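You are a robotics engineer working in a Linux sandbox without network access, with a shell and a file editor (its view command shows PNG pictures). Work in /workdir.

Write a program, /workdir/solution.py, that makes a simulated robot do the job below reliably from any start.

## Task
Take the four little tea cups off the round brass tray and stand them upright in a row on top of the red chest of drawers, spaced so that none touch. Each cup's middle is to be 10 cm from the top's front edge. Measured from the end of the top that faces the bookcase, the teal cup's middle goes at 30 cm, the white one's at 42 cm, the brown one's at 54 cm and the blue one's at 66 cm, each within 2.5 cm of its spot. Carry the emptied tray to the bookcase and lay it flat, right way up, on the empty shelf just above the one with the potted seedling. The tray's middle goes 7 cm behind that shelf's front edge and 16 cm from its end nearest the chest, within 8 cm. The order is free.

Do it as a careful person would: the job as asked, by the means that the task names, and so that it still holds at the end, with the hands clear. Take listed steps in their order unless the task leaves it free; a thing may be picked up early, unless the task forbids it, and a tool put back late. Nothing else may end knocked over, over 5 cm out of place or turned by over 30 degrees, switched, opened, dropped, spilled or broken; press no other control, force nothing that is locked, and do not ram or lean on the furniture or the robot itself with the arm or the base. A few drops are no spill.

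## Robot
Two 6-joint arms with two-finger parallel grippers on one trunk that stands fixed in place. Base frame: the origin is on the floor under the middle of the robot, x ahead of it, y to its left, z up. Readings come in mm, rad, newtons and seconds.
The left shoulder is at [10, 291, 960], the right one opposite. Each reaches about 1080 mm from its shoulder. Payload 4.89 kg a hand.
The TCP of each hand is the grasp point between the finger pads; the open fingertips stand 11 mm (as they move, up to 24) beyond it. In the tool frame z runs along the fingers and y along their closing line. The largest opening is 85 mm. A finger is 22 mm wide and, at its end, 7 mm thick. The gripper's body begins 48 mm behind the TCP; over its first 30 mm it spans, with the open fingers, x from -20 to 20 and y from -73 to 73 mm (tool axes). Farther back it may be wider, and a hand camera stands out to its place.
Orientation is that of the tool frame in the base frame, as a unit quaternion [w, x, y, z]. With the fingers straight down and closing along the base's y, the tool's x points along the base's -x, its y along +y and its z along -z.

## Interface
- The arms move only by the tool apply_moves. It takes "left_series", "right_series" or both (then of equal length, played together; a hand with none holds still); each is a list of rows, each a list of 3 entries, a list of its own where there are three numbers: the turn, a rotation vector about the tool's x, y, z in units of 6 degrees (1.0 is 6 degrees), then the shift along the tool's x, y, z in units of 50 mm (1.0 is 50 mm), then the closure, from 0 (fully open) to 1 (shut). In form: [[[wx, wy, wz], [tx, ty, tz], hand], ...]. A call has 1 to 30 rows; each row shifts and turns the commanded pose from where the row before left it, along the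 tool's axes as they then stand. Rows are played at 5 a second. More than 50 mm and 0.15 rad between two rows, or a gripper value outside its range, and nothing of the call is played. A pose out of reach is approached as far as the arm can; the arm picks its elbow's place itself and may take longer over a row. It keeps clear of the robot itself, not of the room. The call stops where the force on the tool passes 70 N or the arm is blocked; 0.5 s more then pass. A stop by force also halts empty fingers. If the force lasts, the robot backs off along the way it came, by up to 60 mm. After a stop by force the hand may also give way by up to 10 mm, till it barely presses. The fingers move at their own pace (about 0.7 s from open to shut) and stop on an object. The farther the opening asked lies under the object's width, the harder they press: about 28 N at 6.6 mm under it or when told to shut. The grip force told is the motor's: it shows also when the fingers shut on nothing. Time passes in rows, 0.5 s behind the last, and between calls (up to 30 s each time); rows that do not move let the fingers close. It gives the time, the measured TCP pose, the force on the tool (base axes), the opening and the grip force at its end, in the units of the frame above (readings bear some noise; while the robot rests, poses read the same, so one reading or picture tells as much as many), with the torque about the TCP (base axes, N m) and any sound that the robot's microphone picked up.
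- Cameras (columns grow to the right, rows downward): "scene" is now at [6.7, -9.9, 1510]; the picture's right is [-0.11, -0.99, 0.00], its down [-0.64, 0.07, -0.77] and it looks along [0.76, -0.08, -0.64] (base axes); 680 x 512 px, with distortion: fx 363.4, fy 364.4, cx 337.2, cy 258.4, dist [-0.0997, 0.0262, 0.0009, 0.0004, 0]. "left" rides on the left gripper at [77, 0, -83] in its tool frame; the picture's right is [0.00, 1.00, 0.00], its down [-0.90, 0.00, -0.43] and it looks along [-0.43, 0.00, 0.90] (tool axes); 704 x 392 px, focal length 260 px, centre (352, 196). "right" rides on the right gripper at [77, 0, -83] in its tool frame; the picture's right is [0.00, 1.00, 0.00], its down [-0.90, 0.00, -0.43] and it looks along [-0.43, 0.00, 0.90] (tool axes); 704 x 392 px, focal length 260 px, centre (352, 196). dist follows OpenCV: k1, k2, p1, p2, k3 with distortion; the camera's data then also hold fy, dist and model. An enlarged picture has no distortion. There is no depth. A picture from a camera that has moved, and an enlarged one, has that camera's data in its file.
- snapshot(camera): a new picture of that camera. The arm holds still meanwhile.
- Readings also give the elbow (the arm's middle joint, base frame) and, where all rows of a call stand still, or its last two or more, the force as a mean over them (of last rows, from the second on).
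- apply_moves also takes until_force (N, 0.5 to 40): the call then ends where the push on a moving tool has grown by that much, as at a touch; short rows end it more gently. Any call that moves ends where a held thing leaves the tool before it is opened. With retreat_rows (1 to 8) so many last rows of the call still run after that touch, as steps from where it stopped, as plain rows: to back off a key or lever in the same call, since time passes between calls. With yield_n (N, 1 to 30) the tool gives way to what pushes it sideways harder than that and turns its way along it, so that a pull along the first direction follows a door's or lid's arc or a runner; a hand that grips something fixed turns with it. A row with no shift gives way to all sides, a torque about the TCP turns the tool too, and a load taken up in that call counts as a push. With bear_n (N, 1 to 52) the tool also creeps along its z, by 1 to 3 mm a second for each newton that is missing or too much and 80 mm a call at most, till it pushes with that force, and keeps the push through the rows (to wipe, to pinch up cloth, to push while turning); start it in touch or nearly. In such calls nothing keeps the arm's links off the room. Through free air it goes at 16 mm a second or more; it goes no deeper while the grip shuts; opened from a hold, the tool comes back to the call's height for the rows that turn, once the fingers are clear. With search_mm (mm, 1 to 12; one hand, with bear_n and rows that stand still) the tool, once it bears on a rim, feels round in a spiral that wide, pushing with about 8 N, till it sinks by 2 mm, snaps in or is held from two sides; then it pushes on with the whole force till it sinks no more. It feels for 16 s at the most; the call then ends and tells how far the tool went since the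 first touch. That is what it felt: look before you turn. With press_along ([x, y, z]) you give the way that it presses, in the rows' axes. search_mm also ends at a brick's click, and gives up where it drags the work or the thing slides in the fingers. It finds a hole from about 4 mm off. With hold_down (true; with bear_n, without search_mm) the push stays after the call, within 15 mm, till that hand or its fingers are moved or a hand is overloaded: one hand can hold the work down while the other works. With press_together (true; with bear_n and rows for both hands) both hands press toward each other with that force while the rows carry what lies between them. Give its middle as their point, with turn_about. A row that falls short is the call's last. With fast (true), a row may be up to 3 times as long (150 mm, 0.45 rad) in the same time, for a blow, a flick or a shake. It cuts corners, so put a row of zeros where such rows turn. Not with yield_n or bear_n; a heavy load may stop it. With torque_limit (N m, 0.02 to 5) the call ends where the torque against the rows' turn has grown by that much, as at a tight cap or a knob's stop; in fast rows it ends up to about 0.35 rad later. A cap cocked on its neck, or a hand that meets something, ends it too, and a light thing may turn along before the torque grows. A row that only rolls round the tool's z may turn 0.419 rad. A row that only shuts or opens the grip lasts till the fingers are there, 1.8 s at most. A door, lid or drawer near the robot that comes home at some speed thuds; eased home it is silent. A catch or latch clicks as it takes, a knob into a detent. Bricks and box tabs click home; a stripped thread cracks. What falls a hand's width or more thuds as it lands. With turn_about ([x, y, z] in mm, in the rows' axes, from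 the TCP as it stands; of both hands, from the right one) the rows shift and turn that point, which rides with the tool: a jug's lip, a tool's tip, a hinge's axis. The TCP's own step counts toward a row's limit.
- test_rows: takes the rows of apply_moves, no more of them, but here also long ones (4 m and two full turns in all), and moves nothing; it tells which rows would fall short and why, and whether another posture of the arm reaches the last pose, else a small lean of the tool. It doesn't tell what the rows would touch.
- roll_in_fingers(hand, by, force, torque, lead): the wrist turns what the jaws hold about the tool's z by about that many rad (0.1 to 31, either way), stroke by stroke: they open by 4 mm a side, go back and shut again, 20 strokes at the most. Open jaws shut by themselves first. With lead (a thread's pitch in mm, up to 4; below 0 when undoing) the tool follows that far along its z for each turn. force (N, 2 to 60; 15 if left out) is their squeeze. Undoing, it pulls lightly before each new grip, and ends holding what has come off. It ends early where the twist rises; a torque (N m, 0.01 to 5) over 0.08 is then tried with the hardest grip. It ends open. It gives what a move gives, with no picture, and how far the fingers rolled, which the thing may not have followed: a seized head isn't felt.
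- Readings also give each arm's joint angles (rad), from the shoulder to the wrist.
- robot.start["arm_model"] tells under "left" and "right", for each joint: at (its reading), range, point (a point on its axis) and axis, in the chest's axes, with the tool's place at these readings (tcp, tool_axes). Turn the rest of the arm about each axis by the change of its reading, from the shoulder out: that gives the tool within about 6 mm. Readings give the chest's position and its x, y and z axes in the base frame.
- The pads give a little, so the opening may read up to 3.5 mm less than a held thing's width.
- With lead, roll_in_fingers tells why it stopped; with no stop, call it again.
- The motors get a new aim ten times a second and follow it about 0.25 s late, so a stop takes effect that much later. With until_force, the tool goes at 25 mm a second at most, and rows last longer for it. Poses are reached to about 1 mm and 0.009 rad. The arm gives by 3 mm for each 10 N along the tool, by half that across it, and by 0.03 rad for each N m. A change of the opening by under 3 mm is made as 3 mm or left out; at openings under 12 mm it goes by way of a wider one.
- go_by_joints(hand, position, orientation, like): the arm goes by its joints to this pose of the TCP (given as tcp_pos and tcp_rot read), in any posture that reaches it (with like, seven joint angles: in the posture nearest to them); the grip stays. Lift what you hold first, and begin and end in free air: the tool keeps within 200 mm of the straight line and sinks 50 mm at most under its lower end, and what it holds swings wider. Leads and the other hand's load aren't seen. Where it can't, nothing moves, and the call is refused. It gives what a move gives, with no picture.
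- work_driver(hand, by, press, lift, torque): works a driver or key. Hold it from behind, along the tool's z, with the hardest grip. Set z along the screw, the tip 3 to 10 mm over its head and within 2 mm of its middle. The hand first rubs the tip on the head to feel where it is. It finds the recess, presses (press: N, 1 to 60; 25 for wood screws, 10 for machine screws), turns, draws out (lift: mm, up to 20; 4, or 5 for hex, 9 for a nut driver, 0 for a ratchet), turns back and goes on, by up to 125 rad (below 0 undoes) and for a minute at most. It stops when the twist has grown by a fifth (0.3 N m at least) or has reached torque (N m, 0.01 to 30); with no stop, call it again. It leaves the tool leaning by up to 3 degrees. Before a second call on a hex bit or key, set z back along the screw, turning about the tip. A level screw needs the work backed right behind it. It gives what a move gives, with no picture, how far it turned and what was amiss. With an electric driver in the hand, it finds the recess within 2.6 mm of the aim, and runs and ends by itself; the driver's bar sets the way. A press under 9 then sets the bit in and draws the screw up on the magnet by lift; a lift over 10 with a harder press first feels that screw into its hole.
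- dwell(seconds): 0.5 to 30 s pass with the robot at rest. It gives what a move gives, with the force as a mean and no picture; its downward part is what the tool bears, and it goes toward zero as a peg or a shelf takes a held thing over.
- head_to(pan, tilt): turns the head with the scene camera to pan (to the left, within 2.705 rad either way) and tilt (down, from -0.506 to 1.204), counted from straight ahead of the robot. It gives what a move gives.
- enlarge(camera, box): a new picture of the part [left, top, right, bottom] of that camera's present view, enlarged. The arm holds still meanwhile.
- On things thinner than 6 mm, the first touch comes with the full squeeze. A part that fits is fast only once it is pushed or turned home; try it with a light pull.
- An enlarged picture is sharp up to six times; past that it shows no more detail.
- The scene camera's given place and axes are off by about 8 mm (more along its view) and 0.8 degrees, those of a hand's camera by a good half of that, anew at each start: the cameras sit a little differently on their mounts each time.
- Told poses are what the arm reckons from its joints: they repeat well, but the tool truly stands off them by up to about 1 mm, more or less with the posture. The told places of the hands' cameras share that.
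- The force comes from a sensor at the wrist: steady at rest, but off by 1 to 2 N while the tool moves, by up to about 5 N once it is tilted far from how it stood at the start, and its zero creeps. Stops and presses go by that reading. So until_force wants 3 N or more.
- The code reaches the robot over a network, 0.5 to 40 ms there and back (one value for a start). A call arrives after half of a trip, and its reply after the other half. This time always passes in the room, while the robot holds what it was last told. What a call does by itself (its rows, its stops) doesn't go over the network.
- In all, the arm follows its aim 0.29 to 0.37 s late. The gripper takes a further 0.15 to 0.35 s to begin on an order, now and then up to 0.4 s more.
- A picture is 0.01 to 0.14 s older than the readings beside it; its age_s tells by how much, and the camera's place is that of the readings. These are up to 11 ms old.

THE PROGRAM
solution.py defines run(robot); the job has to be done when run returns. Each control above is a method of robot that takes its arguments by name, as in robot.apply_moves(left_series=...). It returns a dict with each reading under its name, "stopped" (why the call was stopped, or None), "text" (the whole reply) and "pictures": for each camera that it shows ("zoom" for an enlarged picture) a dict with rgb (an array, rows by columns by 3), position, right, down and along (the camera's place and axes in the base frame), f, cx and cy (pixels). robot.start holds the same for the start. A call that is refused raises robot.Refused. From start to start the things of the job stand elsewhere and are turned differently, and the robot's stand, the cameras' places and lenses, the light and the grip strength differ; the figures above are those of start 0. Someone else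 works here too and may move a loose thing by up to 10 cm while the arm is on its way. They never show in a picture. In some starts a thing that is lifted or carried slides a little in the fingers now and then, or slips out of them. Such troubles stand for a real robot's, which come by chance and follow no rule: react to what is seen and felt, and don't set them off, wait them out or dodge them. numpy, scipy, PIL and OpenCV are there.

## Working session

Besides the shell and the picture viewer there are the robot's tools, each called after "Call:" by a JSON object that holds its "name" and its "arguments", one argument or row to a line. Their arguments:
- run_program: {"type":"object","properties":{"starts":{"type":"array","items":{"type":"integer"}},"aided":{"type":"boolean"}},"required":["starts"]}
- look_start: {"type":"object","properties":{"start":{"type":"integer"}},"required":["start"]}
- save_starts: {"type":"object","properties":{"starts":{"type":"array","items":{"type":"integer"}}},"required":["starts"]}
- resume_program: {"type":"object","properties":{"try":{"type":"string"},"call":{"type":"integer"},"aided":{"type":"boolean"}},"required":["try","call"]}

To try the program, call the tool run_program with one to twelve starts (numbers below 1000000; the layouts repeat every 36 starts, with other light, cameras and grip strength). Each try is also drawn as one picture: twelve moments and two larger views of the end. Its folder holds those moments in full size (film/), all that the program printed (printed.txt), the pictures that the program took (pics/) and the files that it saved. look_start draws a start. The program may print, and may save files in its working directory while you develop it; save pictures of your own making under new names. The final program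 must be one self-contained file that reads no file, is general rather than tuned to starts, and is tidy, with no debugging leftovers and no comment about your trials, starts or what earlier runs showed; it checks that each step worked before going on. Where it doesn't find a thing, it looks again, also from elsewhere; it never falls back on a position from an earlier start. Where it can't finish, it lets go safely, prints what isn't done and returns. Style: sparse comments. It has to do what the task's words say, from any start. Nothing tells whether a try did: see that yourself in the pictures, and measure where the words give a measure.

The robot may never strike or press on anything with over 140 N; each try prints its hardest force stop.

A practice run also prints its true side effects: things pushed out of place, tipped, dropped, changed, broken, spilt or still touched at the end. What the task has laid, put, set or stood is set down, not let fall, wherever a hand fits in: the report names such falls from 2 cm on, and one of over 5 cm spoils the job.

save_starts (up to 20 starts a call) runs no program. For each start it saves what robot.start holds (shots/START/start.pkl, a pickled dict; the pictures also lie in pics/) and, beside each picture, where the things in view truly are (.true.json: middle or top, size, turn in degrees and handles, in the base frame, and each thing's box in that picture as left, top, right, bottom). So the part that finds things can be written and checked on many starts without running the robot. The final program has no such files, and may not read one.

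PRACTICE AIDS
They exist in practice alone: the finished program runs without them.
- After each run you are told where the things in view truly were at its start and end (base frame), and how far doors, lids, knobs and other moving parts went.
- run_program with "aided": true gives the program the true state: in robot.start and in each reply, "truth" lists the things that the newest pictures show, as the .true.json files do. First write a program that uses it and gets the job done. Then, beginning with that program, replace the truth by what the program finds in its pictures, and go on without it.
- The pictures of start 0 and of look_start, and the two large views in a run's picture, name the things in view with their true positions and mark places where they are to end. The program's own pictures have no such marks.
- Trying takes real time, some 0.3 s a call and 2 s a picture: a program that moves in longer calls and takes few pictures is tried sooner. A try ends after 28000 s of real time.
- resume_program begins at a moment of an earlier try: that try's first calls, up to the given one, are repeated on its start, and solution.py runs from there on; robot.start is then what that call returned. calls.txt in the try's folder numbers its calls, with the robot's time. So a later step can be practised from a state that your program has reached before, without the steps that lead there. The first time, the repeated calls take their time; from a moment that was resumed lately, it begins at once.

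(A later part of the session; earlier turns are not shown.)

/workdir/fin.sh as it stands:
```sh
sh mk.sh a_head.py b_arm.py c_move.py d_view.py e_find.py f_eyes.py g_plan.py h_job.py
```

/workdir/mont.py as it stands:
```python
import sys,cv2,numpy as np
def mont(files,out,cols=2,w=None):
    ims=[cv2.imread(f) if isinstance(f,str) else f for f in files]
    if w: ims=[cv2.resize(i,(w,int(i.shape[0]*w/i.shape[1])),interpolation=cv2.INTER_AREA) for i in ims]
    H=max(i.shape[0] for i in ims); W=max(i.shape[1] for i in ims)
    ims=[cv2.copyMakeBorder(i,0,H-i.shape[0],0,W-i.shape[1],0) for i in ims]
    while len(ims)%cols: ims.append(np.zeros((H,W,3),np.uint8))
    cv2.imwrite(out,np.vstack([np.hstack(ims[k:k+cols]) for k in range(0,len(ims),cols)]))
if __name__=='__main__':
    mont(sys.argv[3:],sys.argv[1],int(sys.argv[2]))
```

Call:
{"name": "resume_program", "arguments": {
  "try": "029_start214",
  "call": 159,
  "aided": true
}}

```text
start 214: the program ran to its end; ended at 265 s after 31 calls; force stops 0; side effects: none; picture: runs/030_start214/film.png
truly, at the start (base frame, mm): tea cup middle [654.0, -236.0, 976.0], turned 117.0 degrees; apothecary chest top top [817.0, 150.0, 950.0], turned -90.0 degrees; tea cup middle [695.0, -297.0, 976.0], turned 117.0 degrees; tea cup middle [718.0, -179.0, 976.0], turned 117.0 degrees; tea cup middle [766.0, -249.0, 976.0], turned 117.0 degrees; offering tray middle [728.0, -247.0, 959.0], turned 117.0 degrees
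truly, at the end (base frame, mm): tea cup middle [821.0, 274.0, 971.0], turned 145.0 degrees; apothecary chest top top [817.0, 150.0, 950.0], turned -90.0 degrees; tea cup middle [739.0, 200.0, 971.0], turned 147.0 degrees; tea cup middle [738.0, 80.0, 971.0], turned 117.0 degrees; tea cup middle [739.0, -41.0, 971.0], turned 147.0 degrees; offering tray middle [728.0, -247.0, 959.0], turned 117.0 degrees; apothecary chest letters drawer middle [767.0, 504.0, 847.0], slid to 0.0 (shut 0.0, open 230.0)
truly, parts that move: apothecary chest letters drawer slides from 0 (shut) to 230 (open) mm: 0 at the start, 0 to 0 on the way, 0 at the end; apothecary chest odds drawer slides from 0 (shut) to 230 (open) mm: 0 at the start, 0 to 0 on the way, 0 at the end; apothecary chest gifts drawer slides from 0 (shut) to 230 (open) mm: 0 at the start, 0 to 0 on the way, 0 at the end; apothecary chest keys drawer slides from 0 (shut) to 230 (open) mm: 0 at the start, 0 to 0 on the way, 0 at the end; apothecary chest tickets drawer slides from 0 (shut) to 230 (open) mm: 0 at the start, 0 to 0 on the way, 0 at the end; apothecary chest polish drawer slides from 0 (shut) to 230 (open) mm: 0 at the start, 0 to 0 on the way, 0 at the end; apothecary chest resins drawer slides from 0 (shut) to 230 (open) mm: 0 at the start, 0 to 0 on the way, 0 at the end; apothecary chest holders drawer slides from 0 (shut) to 230 (open) mm: 0 at the start, 0 to 0 on the way, 0 at the end
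Pose(p=array([ 741.,  200., 1074.]), az=10.272721526841929, tilt=34.943839856805276, roll=-179.952978032923)
[[739.0, 320.0, 971.0], [739.0, 200.0, 971.0], [738.0, 80.0, 971.0], [739.0, -41.0, 971.0]]
30
0 [ 714.  216. 1062.] -158 gap to blue 63 [[739.0, 320.0, 971.0]]
2 [ 686.  232. 1050.] -147 gap to blue 63 [[739.0, 320.0, 971.0]]
4 [ 659.  248. 1039.] -136 gap to blue 69 [[821.0, 274.0, 971.0]]
6 [ 631.  264. 1027.] -124 gap to blue 64 [[821.0, 274.0, 971.0]]
8 [ 604.  280. 1016.] -113 gap to blue 66 [[821.0, 274.0, 971.0]]
10 [ 577.  296. 1004.] -102 gap to blue 79 [[821.0, 274.0, 971.0]]
12 [549. 312. 993.] -91 gap to blue 102 [[821.0, 274.0, 971.0]]
14 [522. 328. 981.] -79 gap to blue 119 [[821.0, 274.0, 971.0]]
16 [494. 344. 969.] -68 gap to blue 144 [[821.0, 274.0, 971.0]]
18 [467. 360. 958.] -57 gap to blue 177 [[821.0, 274.0, 971.0]]
20 [440. 376. 946.] -45 gap to blue 213 [[821.0, 274.0, 971.0]]
22 [412. 392. 935.] -34 gap to blue 249 [[821.0, 274.0, 971.0]]
24 [385. 408. 923.] -23 gap to blue 281 [[821.0, 274.0, 971.0]]
26 [357. 424. 912.] -11 gap to blue 314 [[821.0, 274.0, 971.0]]
28 [330. 440. 900.] 0 gap to blue 349 [[821.0, 274.0, 971.0]]
```

```bash
cd /workdir && sh fin.sh && cmp solution.py sol_025.py && echo same
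```

```text
same
```

Call:
{"name": "run_program", "arguments": {
  "starts": [252,253,254,255,256,257,258,259,260,261,262,263]
}}

```text
start 252: the program ran to its end; ended at 324 s after 199 calls; force stops 0; side effects: none; picture: runs/031_start252/film.png
truly, at the start (base frame, mm): tea cup middle [646.0, -76.0, 976.0], turned 90.0 degrees; apothecary chest top top [817.0, 250.0, 950.0], turned -90.0 degrees; tea cup middle [655.0, -150.0, 976.0], turned 90.0 degrees; tea cup middle [730.0, -55.0, 976.0], turned 90.0 degrees; tea cup middle [740.0, -140.0, 976.0], turned 90.0 degrees; offering tray middle [707.0, -120.0, 959.0], turned 90.0 degrees; bookcase fourth shelf top [842.0, -690.0, 1140.0], turned -90.0 degrees
truly, at the end (base frame, mm): tea cup middle [732.0, 419.0, 971.0], turned 80.0 degrees; apothecary chest top top [817.0, 250.0, 950.0], turned -90.0 degrees; tea cup middle [731.0, 300.0, 971.0], turned 92.0 degrees; tea cup middle [735.0, 181.0, 971.0], turned 89.0 degrees; tea cup middle [738.0, 59.0, 971.0], turned 90.0 degrees; offering tray middle [773.0, -471.0, 1149.0], turned 79.0 degrees; bookcase fourth shelf top [842.0, -690.0, 1140.0], turned -90.0 degrees; apothecary chest polish drawer middle [767.0, 368.0, 847.0], slid to 0.0 (shut 0.0, open 230.0)
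truly, parts that move: apothecary chest polish drawer slides from 0 (shut) to 230 (open) mm: 0 at the start, 0 to 0 on the way, 0 at the end; apothecary chest odds drawer slides from 0 (shut) to 230 (open) mm: 0 at the start, 0 to 0 on the way, 0 at the end; apothecary chest gifts drawer slides from 0 (shut) to 230 (open) mm: 0 at the start, 0 to 0 on the way, 0 at the end; apothecary chest keys drawer slides from 0 (shut) to 230 (open) mm: 0 at the start, 0 to 0 on the way, 0 at the end; apothecary chest tickets drawer slides from 0 (shut) to 230 (open) mm: 0 at the start, 0 to 0 on the way, 0 at the end; apothecary chest letters drawer slides from 0 (shut) to 230 (open) mm: 0 at the start, 0 to 0 on the way, 0 at the end; apothecary chest resins drawer slides from 0 (shut) to 230 (open) mm: 0 at the start, 0 to 0 on the way, 0 at the end; apothecary chest incense drawer slides from 0 (shut) to 230 (open) mm: 0 at the start, 0 to 0 on the way, 0 at the end
Done.

start 253: the program ran to its end; ended at 324 s after 201 calls; force stops 0; side effects: none; picture: runs/031_start253/film.png
truly, at the start (base frame, mm): tea cup middle [612.0, -160.0, 976.0], turned 106.0 degrees; apothecary chest top top [767.0, 200.0, 950.0], turned -90.0 degrees; tea cup middle [641.0, -228.0, 976.0], turned 106.0 degrees; tea cup middle [687.0, -116.0, 976.0], turned 106.0 degrees; tea cup middle [720.0, -195.0, 976.0], turned 106.0 degrees; offering tray middle [683.0, -185.0, 959.0], turned 106.0 degrees; bookcase fourth shelf top [792.0, -740.0, 1140.0], turned -90.0 degrees
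truly, at the end (base frame, mm): tea cup middle [689.0, 370.0, 971.0], turned 106.0 degrees; apothecary chest top top [767.0, 200.0, 950.0], turned -90.0 degrees; tea cup middle [689.0, 249.0, 971.0], turned 136.0 degrees; tea cup middle [690.0, 131.0, 971.0], turned 101.0 degrees; tea cup middle [686.0, 9.0, 971.0], turned 126.0 degrees; offering tray middle [724.0, -527.0, 1149.0], turned 91.0 degrees; bookcase fourth shelf top [792.0, -740.0, 1140.0], turned -90.0 degrees; apothecary chest letters drawer middle [717.0, 554.0, 847.0], slid to 0.0 (shut 0.0, open 230.0); apothecary chest polish drawer middle [717.0, 318.0, 847.0], slid to 0.0 (shut 0.0, open 230.0); book middle [764.0, -465.0, 910.0], turned 0.0 degrees; book middle [768.0, -423.0, 920.0], turned 0.0 degrees; apothecary chest cones drawer middle [717.0, 554.0, 708.0], slid to 0.0 (shut 0.0, open 230.0); book middle [766.0, -545.0, 904.0], turned 0.0 degrees; apothecary chest holders drawer middle [717.0, 318.0, 708.0], slid to 0.0 (shut 0.0, open 230.0); book middle [775.0, -384.0, 901.0], turned 0.0 degrees
truly, parts that move: apothecary chest letters drawer slides from 0 (shut) to 230 (open) mm: 0 at the start, 0 to 0 on the way, 0 at the end; apothecary chest polish drawer slides from 0 (shut) to 230 (open) mm: 0 at the start, 0 to 0 on the way, 0 at the end; apothecary chest cones drawer slides from 0 (shut) to 230 (open) mm: 0 at the start, 0 to 0 on the way, 0 at the end; apothecary chest holders drawer slides from 0 (shut) to 230 (open) mm: 0 at the start, 0 to 0 on the way, 0 at the end; apothecary chest odds drawer slides from 0 (shut) to 230 (open) mm: 0 at the start, 0 to 0 on the way, 0 at the end; apothecary chest gifts drawer slides from 0 (shut) to 230 (open) mm: 0 at the start, 0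 to 0 on the way, 0 at the end; apothecary chest keys drawer slides from 0 (shut) to 230 (open) mm: 0 at the start, 0 to 0 on the way, 0 at the end; apothecary chest tickets drawer slides from 0 (shut) to 230 (open) mm: 0 at the start, 0 to 0 on the way, 0 at the end
Done.

start 254: the program ran to its end; ended at 317 s after 202 calls; force stops 0; side effects: none; picture: runs/031_start254/film.png
truly, at the start (base frame, mm): tea cup middle [660.0, -218.0, 976.0], turned 168.0 degrees; apothecary chest top top [817.0, 200.0, 950.0], turned -90.0 degrees; tea cup middle [734.0, -225.0, 976.0], turned 168.0 degrees; tea cup middle [657.0, -132.0, 976.0], turned 168.0 degrees; tea cup middle [743.0, -140.0, 976.0], turned 168.0 degrees; offering tray middle [716.0, -168.0, 959.0], turned 168.0 degrees; bookcase fourth shelf top [842.0, -740.0, 1140.0], turned -90.0 degrees
truly, at the end (base frame, mm): tea cup middle [736.0, 369.0, 971.0], turned 165.0 degrees; apothecary chest top top [817.0, 200.0, 950.0], turned -90.0 degrees; tea cup middle [739.0, 248.0, 971.0], turned 173.0 degrees; tea cup middle [739.0, 129.0, 971.0], turned 169.0 degrees; tea cup middle [738.0, 9.0, 971.0], turned 168.0 degrees; offering tray middle [772.0, -522.0, 1149.0], turned 156.0 degrees; bookcase fourth shelf top [842.0, -740.0, 1140.0], turned -90.0 degrees
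truly, parts that move: apothecary chest odds drawer slides from 0 (shut) to 230 (open) mm: 0 at the start, 0 to 0 on the way, 0 at the end; apothecary chest gifts drawer slides from 0 (shut) to 230 (open) mm: 0 at the start, 0 to 0 on the way, 0 at the end; apothecary chest keys drawer slides from 0 (shut) to 230 (open) mm: 0 at the start, 0 to 0 on the way, 0 at the end; apothecary chest tickets drawer slides from 0 (shut) to 230 (open) mm: 0 at the start, 0 to 0 on the way, 0 at the end; apothecary chest polish drawer slides from 0 (shut) to 230 (open) mm: 0 at the start, 0 to 0 on the way, 0 at the end; apothecary chest letters drawer slides from 0 (shut) to 230 (open) mm: 0 at the start, 0 to 0 on the way, 0 at the end; apothecary chest resins drawer slides from 0 (shut) to 230 (open) mm: 0 at the start, 0 to 0 on the way, 0 at the end; apothecary chest incense drawer slides from 0 (shut) to 230 (open) mm: 0 at the start, 0 to 0 on the way, 0 at the end
Done.

start 255: the program ran to its end; ended at 374 s after 230 calls; force stops 0; side effects: none; picture: runs/031_start255/film.png
truly, at the start (base frame, mm): tea cup middle [628.0, -96.0, 976.0], turned 71.0 degrees; apothecary chest top top [767.0, 250.0, 950.0], turned -90.0 degrees; tea cup middle [612.0, -168.0, 976.0], turned 71.0 degrees; tea cup middle [714.0, -103.0, 976.0], turned 71.0 degrees; tea cup middle [696.0, -187.0, 976.0], turned 71.0 degrees; offering tray middle [671.0, -157.0, 959.0], turned 71.0 degrees; bookcase fourth shelf top [792.0, -690.0, 1140.0], turned -90.0 degrees
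truly, at the end (base frame, mm): tea cup middle [690.0, 417.0, 971.0], turned 70.0 degrees; apothecary chest top top [767.0, 250.0, 950.0], turned -90.0 degrees; tea cup middle [697.0, 296.0, 971.0], turned 147.0 degrees; tea cup middle [688.0, 178.0, 971.0], turned 70.0 degrees; tea cup middle [687.0, 57.0, 971.0], turned 67.0 degrees; offering tray middle [727.0, -469.0, 1149.0], turned 58.0 degrees; bookcase fourth shelf top [792.0, -690.0, 1140.0], turned -90.0 degrees; apothecary chest polish drawer middle [717.0, 368.0, 847.0], slid to 0.0 (shut 0.0, open 230.0); brass water pot middle [668.0, 660.0, 1011.0], turned 90.0 degrees; apothecary chest letters drawer middle [717.0, 604.0, 847.0], slid to 0.0 (shut 0.0, open 230.0); book middle [764.0, -415.0, 910.0], turned 0.0 degrees; apothecary chest holders drawer middle [717.0, 368.0, 708.0], slid to 0.0 (shut 0.0, open 230.0); book middle [766.0, -495.0, 904.0], turned 0.0 degrees; book middle [768.0, -373.0, 920.0], turned 0.0 degrees
truly, parts that move: apothecary chest polish drawer slides from 0 (shut) to 230 (open) mm: 0 at the start, 0 to 0 on the way, 0 at the end; apothecary chest letters drawer slides from 0 (shut) to 230 (open) mm: 0 at the start, 0 to 0 on the way, 0 at the end; apothecary chest holders drawer slides from 0 (shut) to 230 (open) mm: 0 at the start, 0 to 0 on the way, 0 at the end; apothecary chest odds drawer slides from 0 (shut) to 230 (open) mm: 0 at the start, 0 to 0 on the way, 0 at the end; apothecary chest gifts drawer slides from 0 (shut) to 230 (open) mm: 0 at the start, 0 to 0 on the way, 0 at the end; apothecary chest keys drawer slides from 0 (shut) to 230 (open) mm: 0 at the start, 0 to 0 on the way, 0 at the end; apothecary chest tickets drawer slides from 0 (shut) to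 230 (open) mm: 0 at the start, 0 to 0 on the way, 0 at the end; apothecary chest resins drawer slides from 0 (shut) to 230 (open) mm: 0 at the start, 0 to 0 on the way, 0 at the end
Trying again, as the load slid out of the fingers.
Done.

start 256: the program ran to its end; ended at 335 s after 203 calls; force stops 0; side effects: none; picture: runs/031_start256/film.png
truly, at the start (base frame, mm): tea cup middle [597.0, -126.0, 976.0], turned 90.0 degrees; apothecary chest top top [767.0, 200.0, 950.0], turned -90.0 degrees; tea cup middle [605.0, -200.0, 976.0], turned 90.0 degrees; tea cup middle [680.0, -105.0, 976.0], turned 90.0 degrees; tea cup middle [690.0, -190.0, 976.0], turned 90.0 degrees; offering tray middle [657.0, -170.0, 959.0], turned 90.0 degrees; bookcase fourth shelf top [792.0, -740.0, 1140.0], turned -90.0 degrees
truly, at the end (base frame, mm): tea cup middle [687.0, 367.0, 971.0], turned 70.0 degrees; apothecary chest top top [767.0, 200.0, 950.0], turned -90.0 degrees; tea cup middle [686.0, 248.0, 971.0], turned 91.0 degrees; tea cup middle [687.0, 128.0, 971.0], turned 89.0 degrees; tea cup middle [687.0, 8.0, 971.0], turned 90.0 degrees; offering tray middle [726.0, -522.0, 1149.0], turned 79.0 degrees; bookcase fourth shelf top [792.0, -740.0, 1140.0], turned -90.0 degrees; apothecary chest letters drawer middle [717.0, 554.0, 847.0], slid to 0.0 (shut 0.0, open 230.0); apothecary chest polish drawer middle [717.0, 318.0, 847.0], slid to 0.0 (shut 0.0, open 230.0); book middle [765.0, -464.0, 910.0], turned 0.0 degrees; book middle [769.0, -422.0, 920.0], turned 0.0 degrees; apothecary chest cones drawer middle [717.0, 554.0, 708.0], slid to 0.0 (shut 0.0, open 230.0); apothecary chest holders drawer middle [717.0, 318.0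, 708.0], slid to 0.0 (shut 0.0, open 230.0); book middle [766.0, -545.0, 904.0], turned 0.0 degrees
truly, parts that move: apothecary chest letters drawer slides from 0 (shut) to 230 (open) mm: 0 at the start, 0 to 0 on the way, 0 at the end; apothecary chest polish drawer slides from 0 (shut) to 230 (open) mm: 0 at the start, 0 to 0 on the way, 0 at the end; apothecary chest cones drawer slides from 0 (shut) to 230 (open) mm: 0 at the start, 0 to 0 on the way, 0 at the end; apothecary chest holders drawer slides from 0 (shut) to 230 (open) mm: 0 at the start, 0 to 0 on the way, 0 at the end; apothecary chest odds drawer slides from 0 (shut) to 230 (open) mm: 0 at the start, 0 to 0 on the way, 0 at the end; apothecary chest gifts drawer slides from 0 (shut) to 230 (open) mm: 0 at the start, 0 to 0 on the way, 0 at the end; apothecary chest keys drawer slides from 0 (shut) to 230 (open) mm: 0 at the start, 0 to 0 on the way, 0 at the end; apothecary chest tickets drawer slides from 0 (shut) to 230 (open) mm: 0 at the start, 0 to 0 on the way, 0 at the end
Done.

start 257: the program ran to its end; ended at 311 s after 197 calls; force stops 0; side effects: none; picture: runs/031_start257/film.png
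truly, at the start (base frame, mm): tea cup middle [739.0, -63.0, 976.0], turned -75.0 degrees; apothecary chest top top [767.0, 350.0, 950.0], turned -90.0 degrees; tea cup middle [712.0, 7.0, 976.0], turned -75.0 degrees; tea cup middle [664.0, -105.0, 976.0], turned -75.0 degrees; tea cup middle [633.0, -25.0, 976.0], turned -75.0 degrees; offering tray middle [669.0, -36.0, 959.0], turned -75.0 degrees; bookcase fourth shelf top [792.0, -590.0, 1140.0], turned -90.0 degrees
truly, at the end (base frame, mm): tea cup middle [689.0, 519.0, 971.0], turned -76.0 degrees; apothecary chest top top [767.0, 350.0, 950.0], turned -90.0 degrees; tea cup middle [689.0, 399.0, 971.0], turned -79.0 degrees; tea cup middle [689.0, 279.0, 971.0], turned -95.0 degrees; tea cup middle [689.0, 157.0, 971.0], turned -74.0 degrees; offering tray middle [721.0, -375.0, 1149.0], turned -87.0 degrees; bookcase fourth shelf top [792.0, -590.0, 1140.0], turned -90.0 degrees; apothecary chest polish drawer middle [717.0, 468.0, 847.0], slid to 0.0 (shut 0.0, open 230.0); apothecary chest holders drawer middle [717.0, 468.0, 708.0], slid to 0.0 (shut 0.0, open 230.0); book middle [766.0, -395.0, 904.0], turned 0.0 degrees; book middle [768.0, -478.0, 896.0], turned 0.0 degrees; book middle [763.0, -517.0, 923.0], turned 0.0 degrees; apothecary chest gifts drawer middle [717.0, 232.0, 847.0], slid to 0.0 (shut 0.0, open 230.0); book middle [779.0, -434.0, 896.0], turned 0.0 degrees
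truly, parts that move: apothecary chest polish drawer slides from 0 (shut) to 230 (open) mm: 0 at the start, 0 to 0 on the way, 0 at the end; apothecary chest holders drawer slides from 0 (shut) to 230 (open) mm: 0 at the start, 0 to 0 on the way, 0 at the end; apothecary chest gifts drawer slides from 0 (shut) to 230 (open) mm: 0 at the start, 0 to 0 on the way, 0 at the end; apothecary chest odds drawer slides from 0 (shut) to 230 (open) mm: 0 at the start, 0 to 0 on the way, 0 at the end; apothecary chest keys drawer slides from 0 (shut) to 230 (open) mm: 0 at the start, 0 to 0 on the way, 0 at the end; apothecary chest tickets drawer slides from 0 (shut) to 230 (open) mm: 0 at the start, 0 to 0 on the way, 0 at the end; apothecary chest letters drawer slides from 0 (shut) to 230 (open) mm: 0 at the start, 0 to 0 on the way, 0 at the end; apothecary chest incense drawer slides from 0 (shut) to 230 (open) mm: 0 at the start, 0 to 0 on the way, 0 at the end
Done.

start 258: the program ran to its end; ended at 353 s after 215 calls; force stops 0; side effects: none; picture: runs/031_start258/film.png
truly, at the start (base frame, mm): tea cup middle [755.0, -215.0, 976.0], turned -158.0 degrees; apothecary chest top top [867.0, 250.0, 950.0], turned -90.0 degrees; tea cup middle [820.0, -179.0, 976.0], turned -157.0 degrees; tea cup middle [703.0, -146.0, 976.0], turned -157.0 degrees; tea cup middle [778.0, -104.0, 976.0], turned -157.0 degrees; offering tray middle [772.0, -142.0, 959.0], turned -157.0 degrees; bookcase fourth shelf top [892.0, -690.0, 1140.0], turned -90.0 degrees
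truly, at the end (base frame, mm): tea cup middle [788.0, 418.0, 971.0], turned -128.0 degrees; apothecary chest top top [867.0, 250.0, 950.0], turned -90.0 degrees; tea cup middle [787.0, 298.0, 971.0], turned -128.0 degrees; tea cup middle [788.0, 179.0, 971.0], turned -157.0 degrees; tea cup middle [787.0, 57.0, 971.0], turned -148.0 degrees; offering tray middle [825.0, -469.0, 1149.0], turned -169.0 degrees; bookcase fourth shelf top [892.0, -690.0, 1140.0], turned -90.0 degrees
truly, parts that move: apothecary chest odds drawer slides from 0 (shut) to 230 (open) mm: 0 at the start, 0 to 0 on the way, 0 at the end; apothecary chest gifts drawer slides from 0 (shut) to 230 (open) mm: 0 at the start, 0 to 0 on the way, 0 at the end; apothecary chest keys drawer slides from 0 (shut) to 230 (open) mm: 0 at the start, 0 to 0 on the way, 0 at the end; apothecary chest tickets drawer slides from 0 (shut) to 230 (open) mm: 0 at the start, 0 to 0 on the way, 0 at the end; apothecary chest polish drawer slides from 0 (shut) to 230 (open) mm: 0 at the start, 0 to 0 on the way, 0 at the end; apothecary chest letters drawer slides from 0 (shut) to 230 (open) mm: 0 at the start, 0 to 0 on the way, 0 at the end; apothecary chest resins drawer slides from 0 (shut) to 230 (open) mm: 0 at the start, 0 to 0 on the way, 0 at the end
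Trying again, as the brown cup or its neighbour is not where it was.
Done.

start 259: the program ran to its end; ended at 326 s after 203 calls; force stops 0; side effects: none; picture: runs/031_start259/film.png
truly, at the start (base frame, mm): tea cup middle [725.0, -146.0, 976.0], turned 169.0 degrees; apothecary chest top top [867.0, 300.0, 950.0], turned -90.0 degrees; tea cup middle [799.0, -151.0, 976.0], turned 170.0 degrees; tea cup middle [719.0, -60.0, 976.0], turned 170.0 degrees; tea cup middle [805.0, -65.0, 976.0], turned 170.0 degrees; offering tray middle [779.0, -94.0, 959.0], turned 170.0 degrees; bookcase fourth shelf top [892.0, -640.0, 1140.0], turned -90.0 degrees
truly, at the end (base frame, mm): tea cup middle [788.0, 468.0, 971.0], turned 174.0 degrees; apothecary chest top top [867.0, 300.0, 950.0], turned -90.0 degrees; tea cup middle [789.0, 348.0, 971.0], turned 165.0 degrees; tea cup middle [789.0, 229.0, 971.0], turned 171.0 degrees; tea cup middle [788.0, 109.0, 971.0], turned 170.0 degrees; offering tray middle [827.0, -421.0, 1149.0], turned 157.0 degrees; bookcase fourth shelf top [892.0, -640.0, 1140.0], turned -90.0 degrees
truly, parts that move: apothecary chest odds drawer slides from 0 (shut) to 230 (open) mm: 0 at the start, 0 to 0 on the way, 0 at the end; apothecary chest gifts drawer slides from 0 (shut) to 230 (open) mm: 0 at the start, 0 to 0 on the way, 0 at the end; apothecary chest keys drawer slides from 0 (shut) to 230 (open) mm: 0 at the start, 0 to 0 on the way, 0 at the end; apothecary chest tickets drawer slides from 0 (shut) to 230 (open) mm: 0 at the start, 0 to 0 on the way, 0 at the end; apothecary chest polish drawer slides from 0 (shut) to 230 (open) mm: 0 at the start, 0 to 0 on the way, 0 at the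 end; apothecary chest letters drawer slides from 0 (shut) to 230 (open) mm: 0 at the start, 0 to 0 on the way, 0 at the end; apothecary chest resins drawer slides from 0 (shut) to 230 (open) mm: 0 at the start, 0 to 0 on the way, 0 at the end; apothecary chest incense drawer slides from 0 (shut) to 230 (open) mm: 0 at the start, 0 to 0 on the way, 0 at the end
Done.

start 260: the program ran to its end; ended at 336 s after 209 calls; force stops 0; side effects: none; picture: runs/031_start260/film.png
truly, at the start (base frame, mm): tea cup middle [596.0, -26.0, 976.0], turned 90.0 degrees; apothecary chest top top [767.0, 300.0, 950.0], turned -90.0 degrees; tea cup middle [605.0, -100.0, 976.0], turned 90.0 degrees; tea cup middle [680.0, -5.0, 976.0], turned 90.0 degrees; tea cup middle [690.0, -90.0, 976.0], turned 90.0 degrees; offering tray middle [657.0, -70.0, 959.0], turned 90.0 degrees; bookcase fourth shelf top [792.0, -640.0, 1140.0], turned -90.0 degrees
truly, at the end (base frame, mm): tea cup middle [686.0, 468.0, 971.0], turned 80.0 degrees; apothecary chest top top [767.0, 300.0, 950.0], turned -90.0 degrees; tea cup middle [685.0, 348.0, 971.0], turned 80.0 degrees; tea cup middle [686.0, 231.0, 971.0], turned 89.0 degrees; tea cup middle [685.0, 109.0, 971.0], turned 91.0 degrees; offering tray middle [724.0, -421.0, 1149.0], turned 78.0 degrees; bookcase fourth shelf top [792.0, -640.0, 1140.0], turned -90.0 degrees; apothecary chest polish drawer middle [717.0, 418.0, 847.0], slid to 0.0 (shut 0.0, open 230.0); apothecary chest holders drawer middle [717.0, 418.0, 708.0], slid to 0.0 (shut 0.0, open 230.0); book middle [766.0, -445.0, 904.0], turned 0.0 degrees; book middle [764.0, -365.0, 910.0], turned 0.0 degrees; apothecary chest letters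 drawer middle [717.0, 654.0, 847.0], slid to 0.0 (shut 0.0, open 230.0); book middle [768.0, -528.0, 896.0], turned 0.0 degrees
truly, parts that move: apothecary chest polish drawer slides from 0 (shut) to 230 (open) mm: 0 at the start, 0 to 0 on the way, 0 at the end; apothecary chest holders drawer slides from 0 (shut) to 230 (open) mm: 0 at the start, 0 to 0 on the way, 0 at the end; apothecary chest letters drawer slides from 0 (shut) to 230 (open) mm: 0 at the start, 0 to 0 on the way, 0 at the end; apothecary chest odds drawer slides from 0 (shut) to 230 (open) mm: 0 at the start, 0 to 0 on the way, 0 at the end; apothecary chest gifts drawer slides from 0 (shut) to 230 (open) mm: 0 at the start, 0 to 0 on the way, 0 at the end; apothecary chest keys drawer slides from 0 (shut) to 230 (open) mm: 0 at the start, 0 to 0 on the way, 0 at the end; apothecary chest tickets drawer slides from 0 (shut) to 230 (open) mm: 0 at the start, 0 to 0 on the way, 0 at the end; apothecary chest resins drawer slides from 0 (shut) to 230 (open) mm: 0 at the start, 0 to 0 on the way, 0 at the end
Trying again, as the brown cup or its neighbour is not where it was.
Done.

start 261: the program ran to its end; ended at 324 s after 199 calls; force stops 0; side effects: none; picture: runs/031_start261/film.png
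truly, at the start (base frame, mm): tea cup middle [675.0, -51.0, 976.0], turned 81.0 degrees; apothecary chest top top [817.0, 300.0, 950.0], turned -90.0 degrees; tea cup middle [673.0, -125.0, 976.0], turned 81.0 degrees; tea cup middle [761.0, -42.0, 976.0], turned 81.0 degrees; tea cup middle [758.0, -128.0, 976.0], turned 81.0 degrees; offering tray middle [729.0, -103.0, 959.0], turned 82.0 degrees; bookcase fourth shelf top [842.0, -640.0, 1140.0], turned -90.0 degrees
truly, at the end (base frame, mm): tea cup middle [729.0, 469.0, 971.0], turned 71.0 degrees; apothecary chest top top [817.0, 300.0, 950.0], turned -90.0 degrees; tea cup middle [730.0, 349.0, 971.0], turned 82.0 degrees; tea cup middle [730.0, 229.0, 971.0], turned 81.0 degrees; tea cup middle [731.0, 109.0, 971.0], turned 81.0 degrees; offering tray middle [772.0, -420.0, 1149.0], turned 71.0 degrees; bookcase fourth shelf top [842.0, -640.0, 1140.0], turned -90.0 degrees; apothecary chest polish drawer middle [767.0, 418.0, 847.0], slid to 0.0 (shut 0.0, open 230.0)
truly, parts that move: apothecary chest polish drawer slides from 0 (shut) to 230 (open) mm: 0 at the start, 0 to 0 on the way, 0 at the end; apothecary chest odds drawer slides from 0 (shut) to 230 (open) mm: 0 at the start, 0 to 0 on the way, 0 at the end; apothecary chest gifts drawer slides from 0 (shut) to 230 (open) mm: 0 at the start, 0 to 0 on the way, 0 at the end; apothecary chest keys drawer slides from 0 (shut) to 230 (open) mm: 0 at the start, 0 to 0 on the way, 0 at the end; apothecary chest tickets drawer slides from 0 (shut) to 230 (open) mm: 0 at the start, 0 to 0 on the way, 0 at the end; apothecary chest letters drawer slides from 0 (shut) to 230 (open) mm: 0 at the start, 0 to 0 on the way, 0 at the end; apothecary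 chest resins drawer slides from 0 (shut) to 230 (open) mm: 0 at the start, 0 to 0 on the way, 0 at the end; apothecary chest incense drawer slides from 0 (shut) to 230 (open) mm: 0 at the start, 0 to 0 on the way, 0 at the end
Done.

start 262: the program ran to its end; ended at 344 s after 209 calls; force stops 0; side effects: none; picture: runs/031_start262/film.png
truly, at the start (base frame, mm): tea cup middle [646.0, -251.0, 976.0], turned -172.0 degrees; apothecary chest top top [767.0, 200.0, 950.0], turned -90.0 degrees; tea cup middle [718.0, -231.0, 976.0], turned -171.0 degrees; tea cup middle [612.0, -171.0, 976.0], turned -171.0 degrees; tea cup middle [695.0, -148.0, 976.0], turned -171.0 degrees; offering tray middle [680.0, -184.0, 959.0], turned -171.0 degrees
truly, at the end (base frame, mm): tea cup middle [689.0, 367.0, 971.0], turned -170.0 degrees; apothecary chest top top [767.0, 200.0, 950.0], turned -90.0 degrees; tea cup middle [690.0, 246.0, 971.0], turned -142.0 degrees; tea cup middle [689.0, 126.0, 971.0], turned 179.0 degrees; tea cup middle [688.0, 5.0, 971.0], turned -172.0 degrees; offering tray middle [725.0, -516.0, 1149.0], turned 177.0 degrees; bookcase fourth shelf top [792.0, -740.0, 1140.0], turned -90.0 degrees; apothecary chest letters drawer middle [717.0, 554.0, 847.0], slid to 0.0 (shut 0.0, open 230.0); apothecary chest polish drawer middle [717.0, 318.0, 847.0], slid to 0.0 (shut 0.0, open 230.0); book middle [765.0, -464.0, 910.0], turned 0.0 degrees; book middle [769.0, -422.0, 920.0], turned 0.0 degrees; apothecary chest cones drawer middle [717.0, 554.0, 708.0], slid to 0.0 (shut 0.0, open 230.0); apothecary chest holders drawer middle [717.0, 318.0, 708.0], slid to 0.0 (shut 0.0, open 230.0); book middle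 [766.0, -545.0, 904.0], turned 0.0 degrees; book middle [776.0, -383.0, 901.0], turned 0.0 degrees
truly, parts that move: apothecary chest letters drawer slides from 0 (shut) to 230 (open) mm: 0 at the start, 0 to 0 on the way, 0 at the end; apothecary chest polish drawer slides from 0 (shut) to 230 (open) mm: 0 at the start, 0 to 0 on the way, 0 at the end; apothecary chest cones drawer slides from 0 (shut) to 230 (open) mm: 0 at the start, 0 to 0 on the way, 0 at the end; apothecary chest holders drawer slides from 0 (shut) to 230 (open) mm: 0 at the start, 0 to 0 on the way, 0 at the end; apothecary chest odds drawer slides from 0 (shut) to 230 (open) mm: 0 at the start, 0 to 0 on the way, 0 at the end; apothecary chest gifts drawer slides from 0 (shut) to 230 (open) mm: 0 at the start, 0 to 0 on the way, 0 at the end; apothecary chest keys drawer slides from 0 (shut) to 230 (open) mm: 0 at the start, 0 to 0 on the way, 0 at the end; apothecary chest tickets drawer slides from 0 (shut) to 230 (open) mm: 0 at the start, 0 to 0 on the way, 0 at the end
Trying again, as the white cup or its neighbour is not where it was.
Done.

start 263: the program ran to its end; ended at 327 s after 197 calls; force stops 0; side effects: none; picture: runs/031_start263/film.png
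truly, at the start (base frame, mm): tea cup middle [597.0, -176.0, 976.0], turned 90.0 degrees; apothecary chest top top [767.0, 150.0, 950.0], turned -90.0 degrees; tea cup middle [605.0, -250.0, 976.0], turned 90.0 degrees; tea cup middle [680.0, -155.0, 976.0], turned 90.0 degrees; tea cup middle [690.0, -240.0, 976.0], turned 90.0 degrees; offering tray middle [657.0, -220.0, 959.0], turned 90.0 degrees; bookcase fourth shelf top [792.0, -790.0, 1140.0], turned -90.0 degrees
truly, at the end (base frame, mm): tea cup middle [687.0, 319.0, 971.0], turned 90.0 degrees; apothecary chest top top [767.0, 150.0, 950.0], turned -90.0 degrees; tea cup middle [687.0, 198.0, 971.0], turned 61.0 degrees; tea cup middle [687.0, 80.0, 971.0], turned 90.0 degrees; tea cup middle [686.0, -40.0, 971.0], turned 90.0 degrees; offering tray middle [729.0, -573.0, 1149.0], turned 78.0 degrees; bookcase fourth shelf top [792.0, -790.0, 1140.0], turned -90.0 degrees; brass water pot middle [675.0, 560.0, 1011.0], turned 90.0 degrees; apothecary chest letters drawer middle [717.0, 504.0, 847.0], slid to 0.0 (shut 0.0, open 230.0); apothecary chest polish drawer middle [717.0, 268.0, 847.0], slid to 0.0 (shut 0.0, open 230.0); apothecary chest cones drawer middle [717.0, 504.0, 708.0], slid to 0.0 (shut 0.0, open 230.0); book middle [769.0, -472.0, 920.0], turned 0.0 degrees; book middle [765.0, -514.0, 910.0], turned 0.0 degrees; book middle [776.0, -433.0, 901.0], turned 0.0 degrees
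truly, parts that move: apothecary chest letters drawer slides from 0 (shut) to 230 (open) mm: 0 at the start, 0 to 0 on the way, 0 at the end; apothecary chest polish drawer slides from 0 (shut) to 230 (open) mm: 0 at the start, 0 to 0 on the way, 0 at the end; apothecary chest cones drawer slides from 0 (shut) to 230 (open) mm: 0 at the start, 0 to 0 on the way, 0 at the end; apothecary chest odds drawer slides from 0 (shut) to 230 (open) mm: 0 at the start, 0 to 0 on the way, 0 at the end; apothecary chest gifts drawer slides from 0 (shut) to 230 (open) mm: 0 at the start, 0 to 0 on the way, 0 at the end; apothecary chest keys drawer slides from 0 (shut) to 230 (open) mm: 0 at the start, 0 to 0 on the way, 0 at the end; apothecary chest tickets drawer slides from 0 (shut) to 230 (open) mm: 0 at the start, 0 to 0 on the way, 0 at the end; apothecary chest resins drawer slides from 0 (shut) to 230 (open) mm: 0 at the start, 0 to 0 on the way, 0 at the end
Done.
```

```bash
cd /workdir && cmp solution.py sol_025.py && echo same && wc -l solution.py && ls -d */031_start255 031_start255 2>/dev/null; cat t42.py; find . -maxdepth 3 -name '*start255*'
```

```text
same
1212 solution.py
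runs/031_start255
import sys,glob,cv2
from mont import mont
run=sys.argv[1]; lo=int(sys.argv[2])
fs=[f for f in sorted(glob.glob(f'runs/{run}/pics/*.png')) if int(f.split('/')[-1][:3])>=lo]
ims=[]
for f in fs:
    i=cv2.resize(cv2.imread(f),(240,160),interpolation=cv2.INTER_AREA); cv2.putText(i,f.split('/')[-1][:-4],(2,14),0,0.5,(0,255,255),1); ims.append(i)
mont(ims,sys.argv[3],8)
./runs/031_start255
```

```bash
cd /workdir && cat runs/031_start255/printed.txt | head -40; ls runs/031_start255/pics/*.png | wc -l; python3 t42.py 031_start255 60 pics/m.png; ls runs/031_start255
```

```text
Trying again, as the load slid out of the fingers.
Done.
82
calls.txt
film
film.png
pics
printed.txt
solution.py
```

View /workdir/pics/m.png

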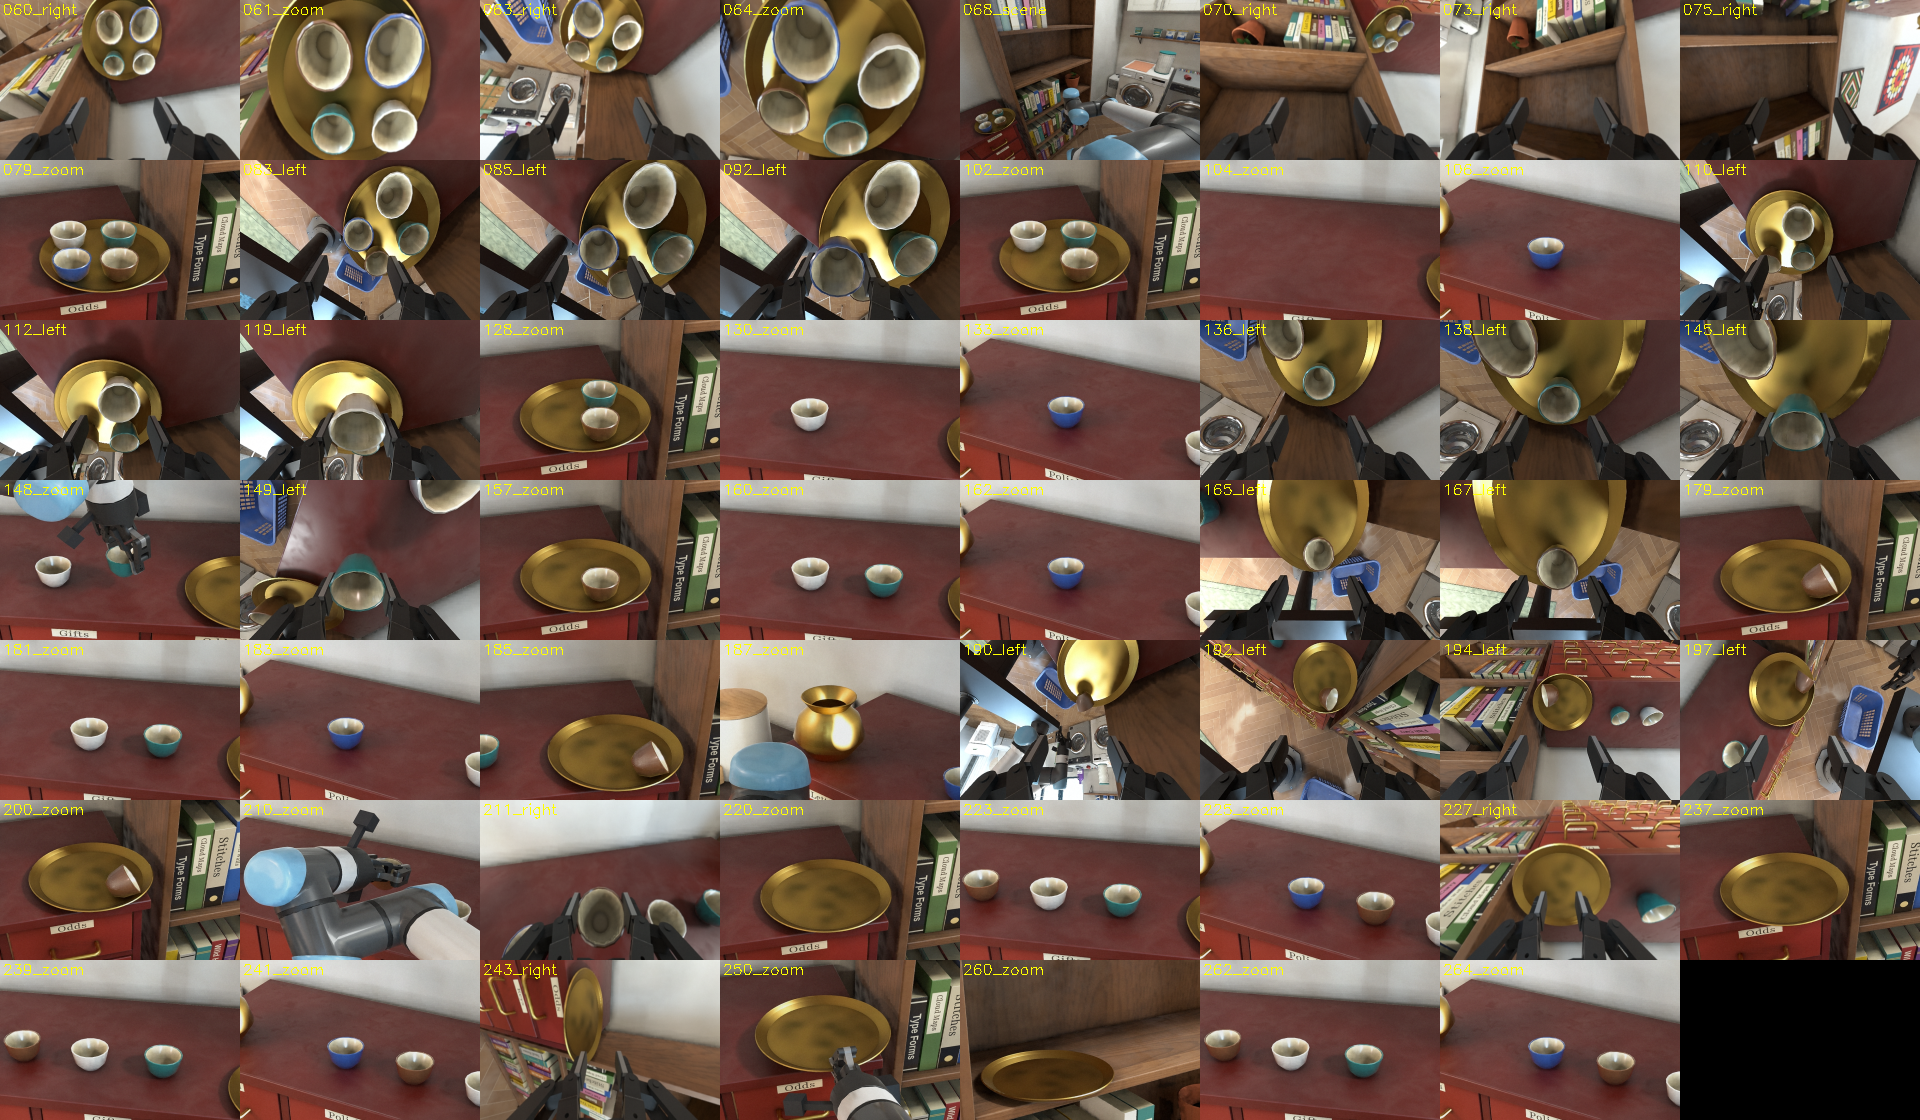

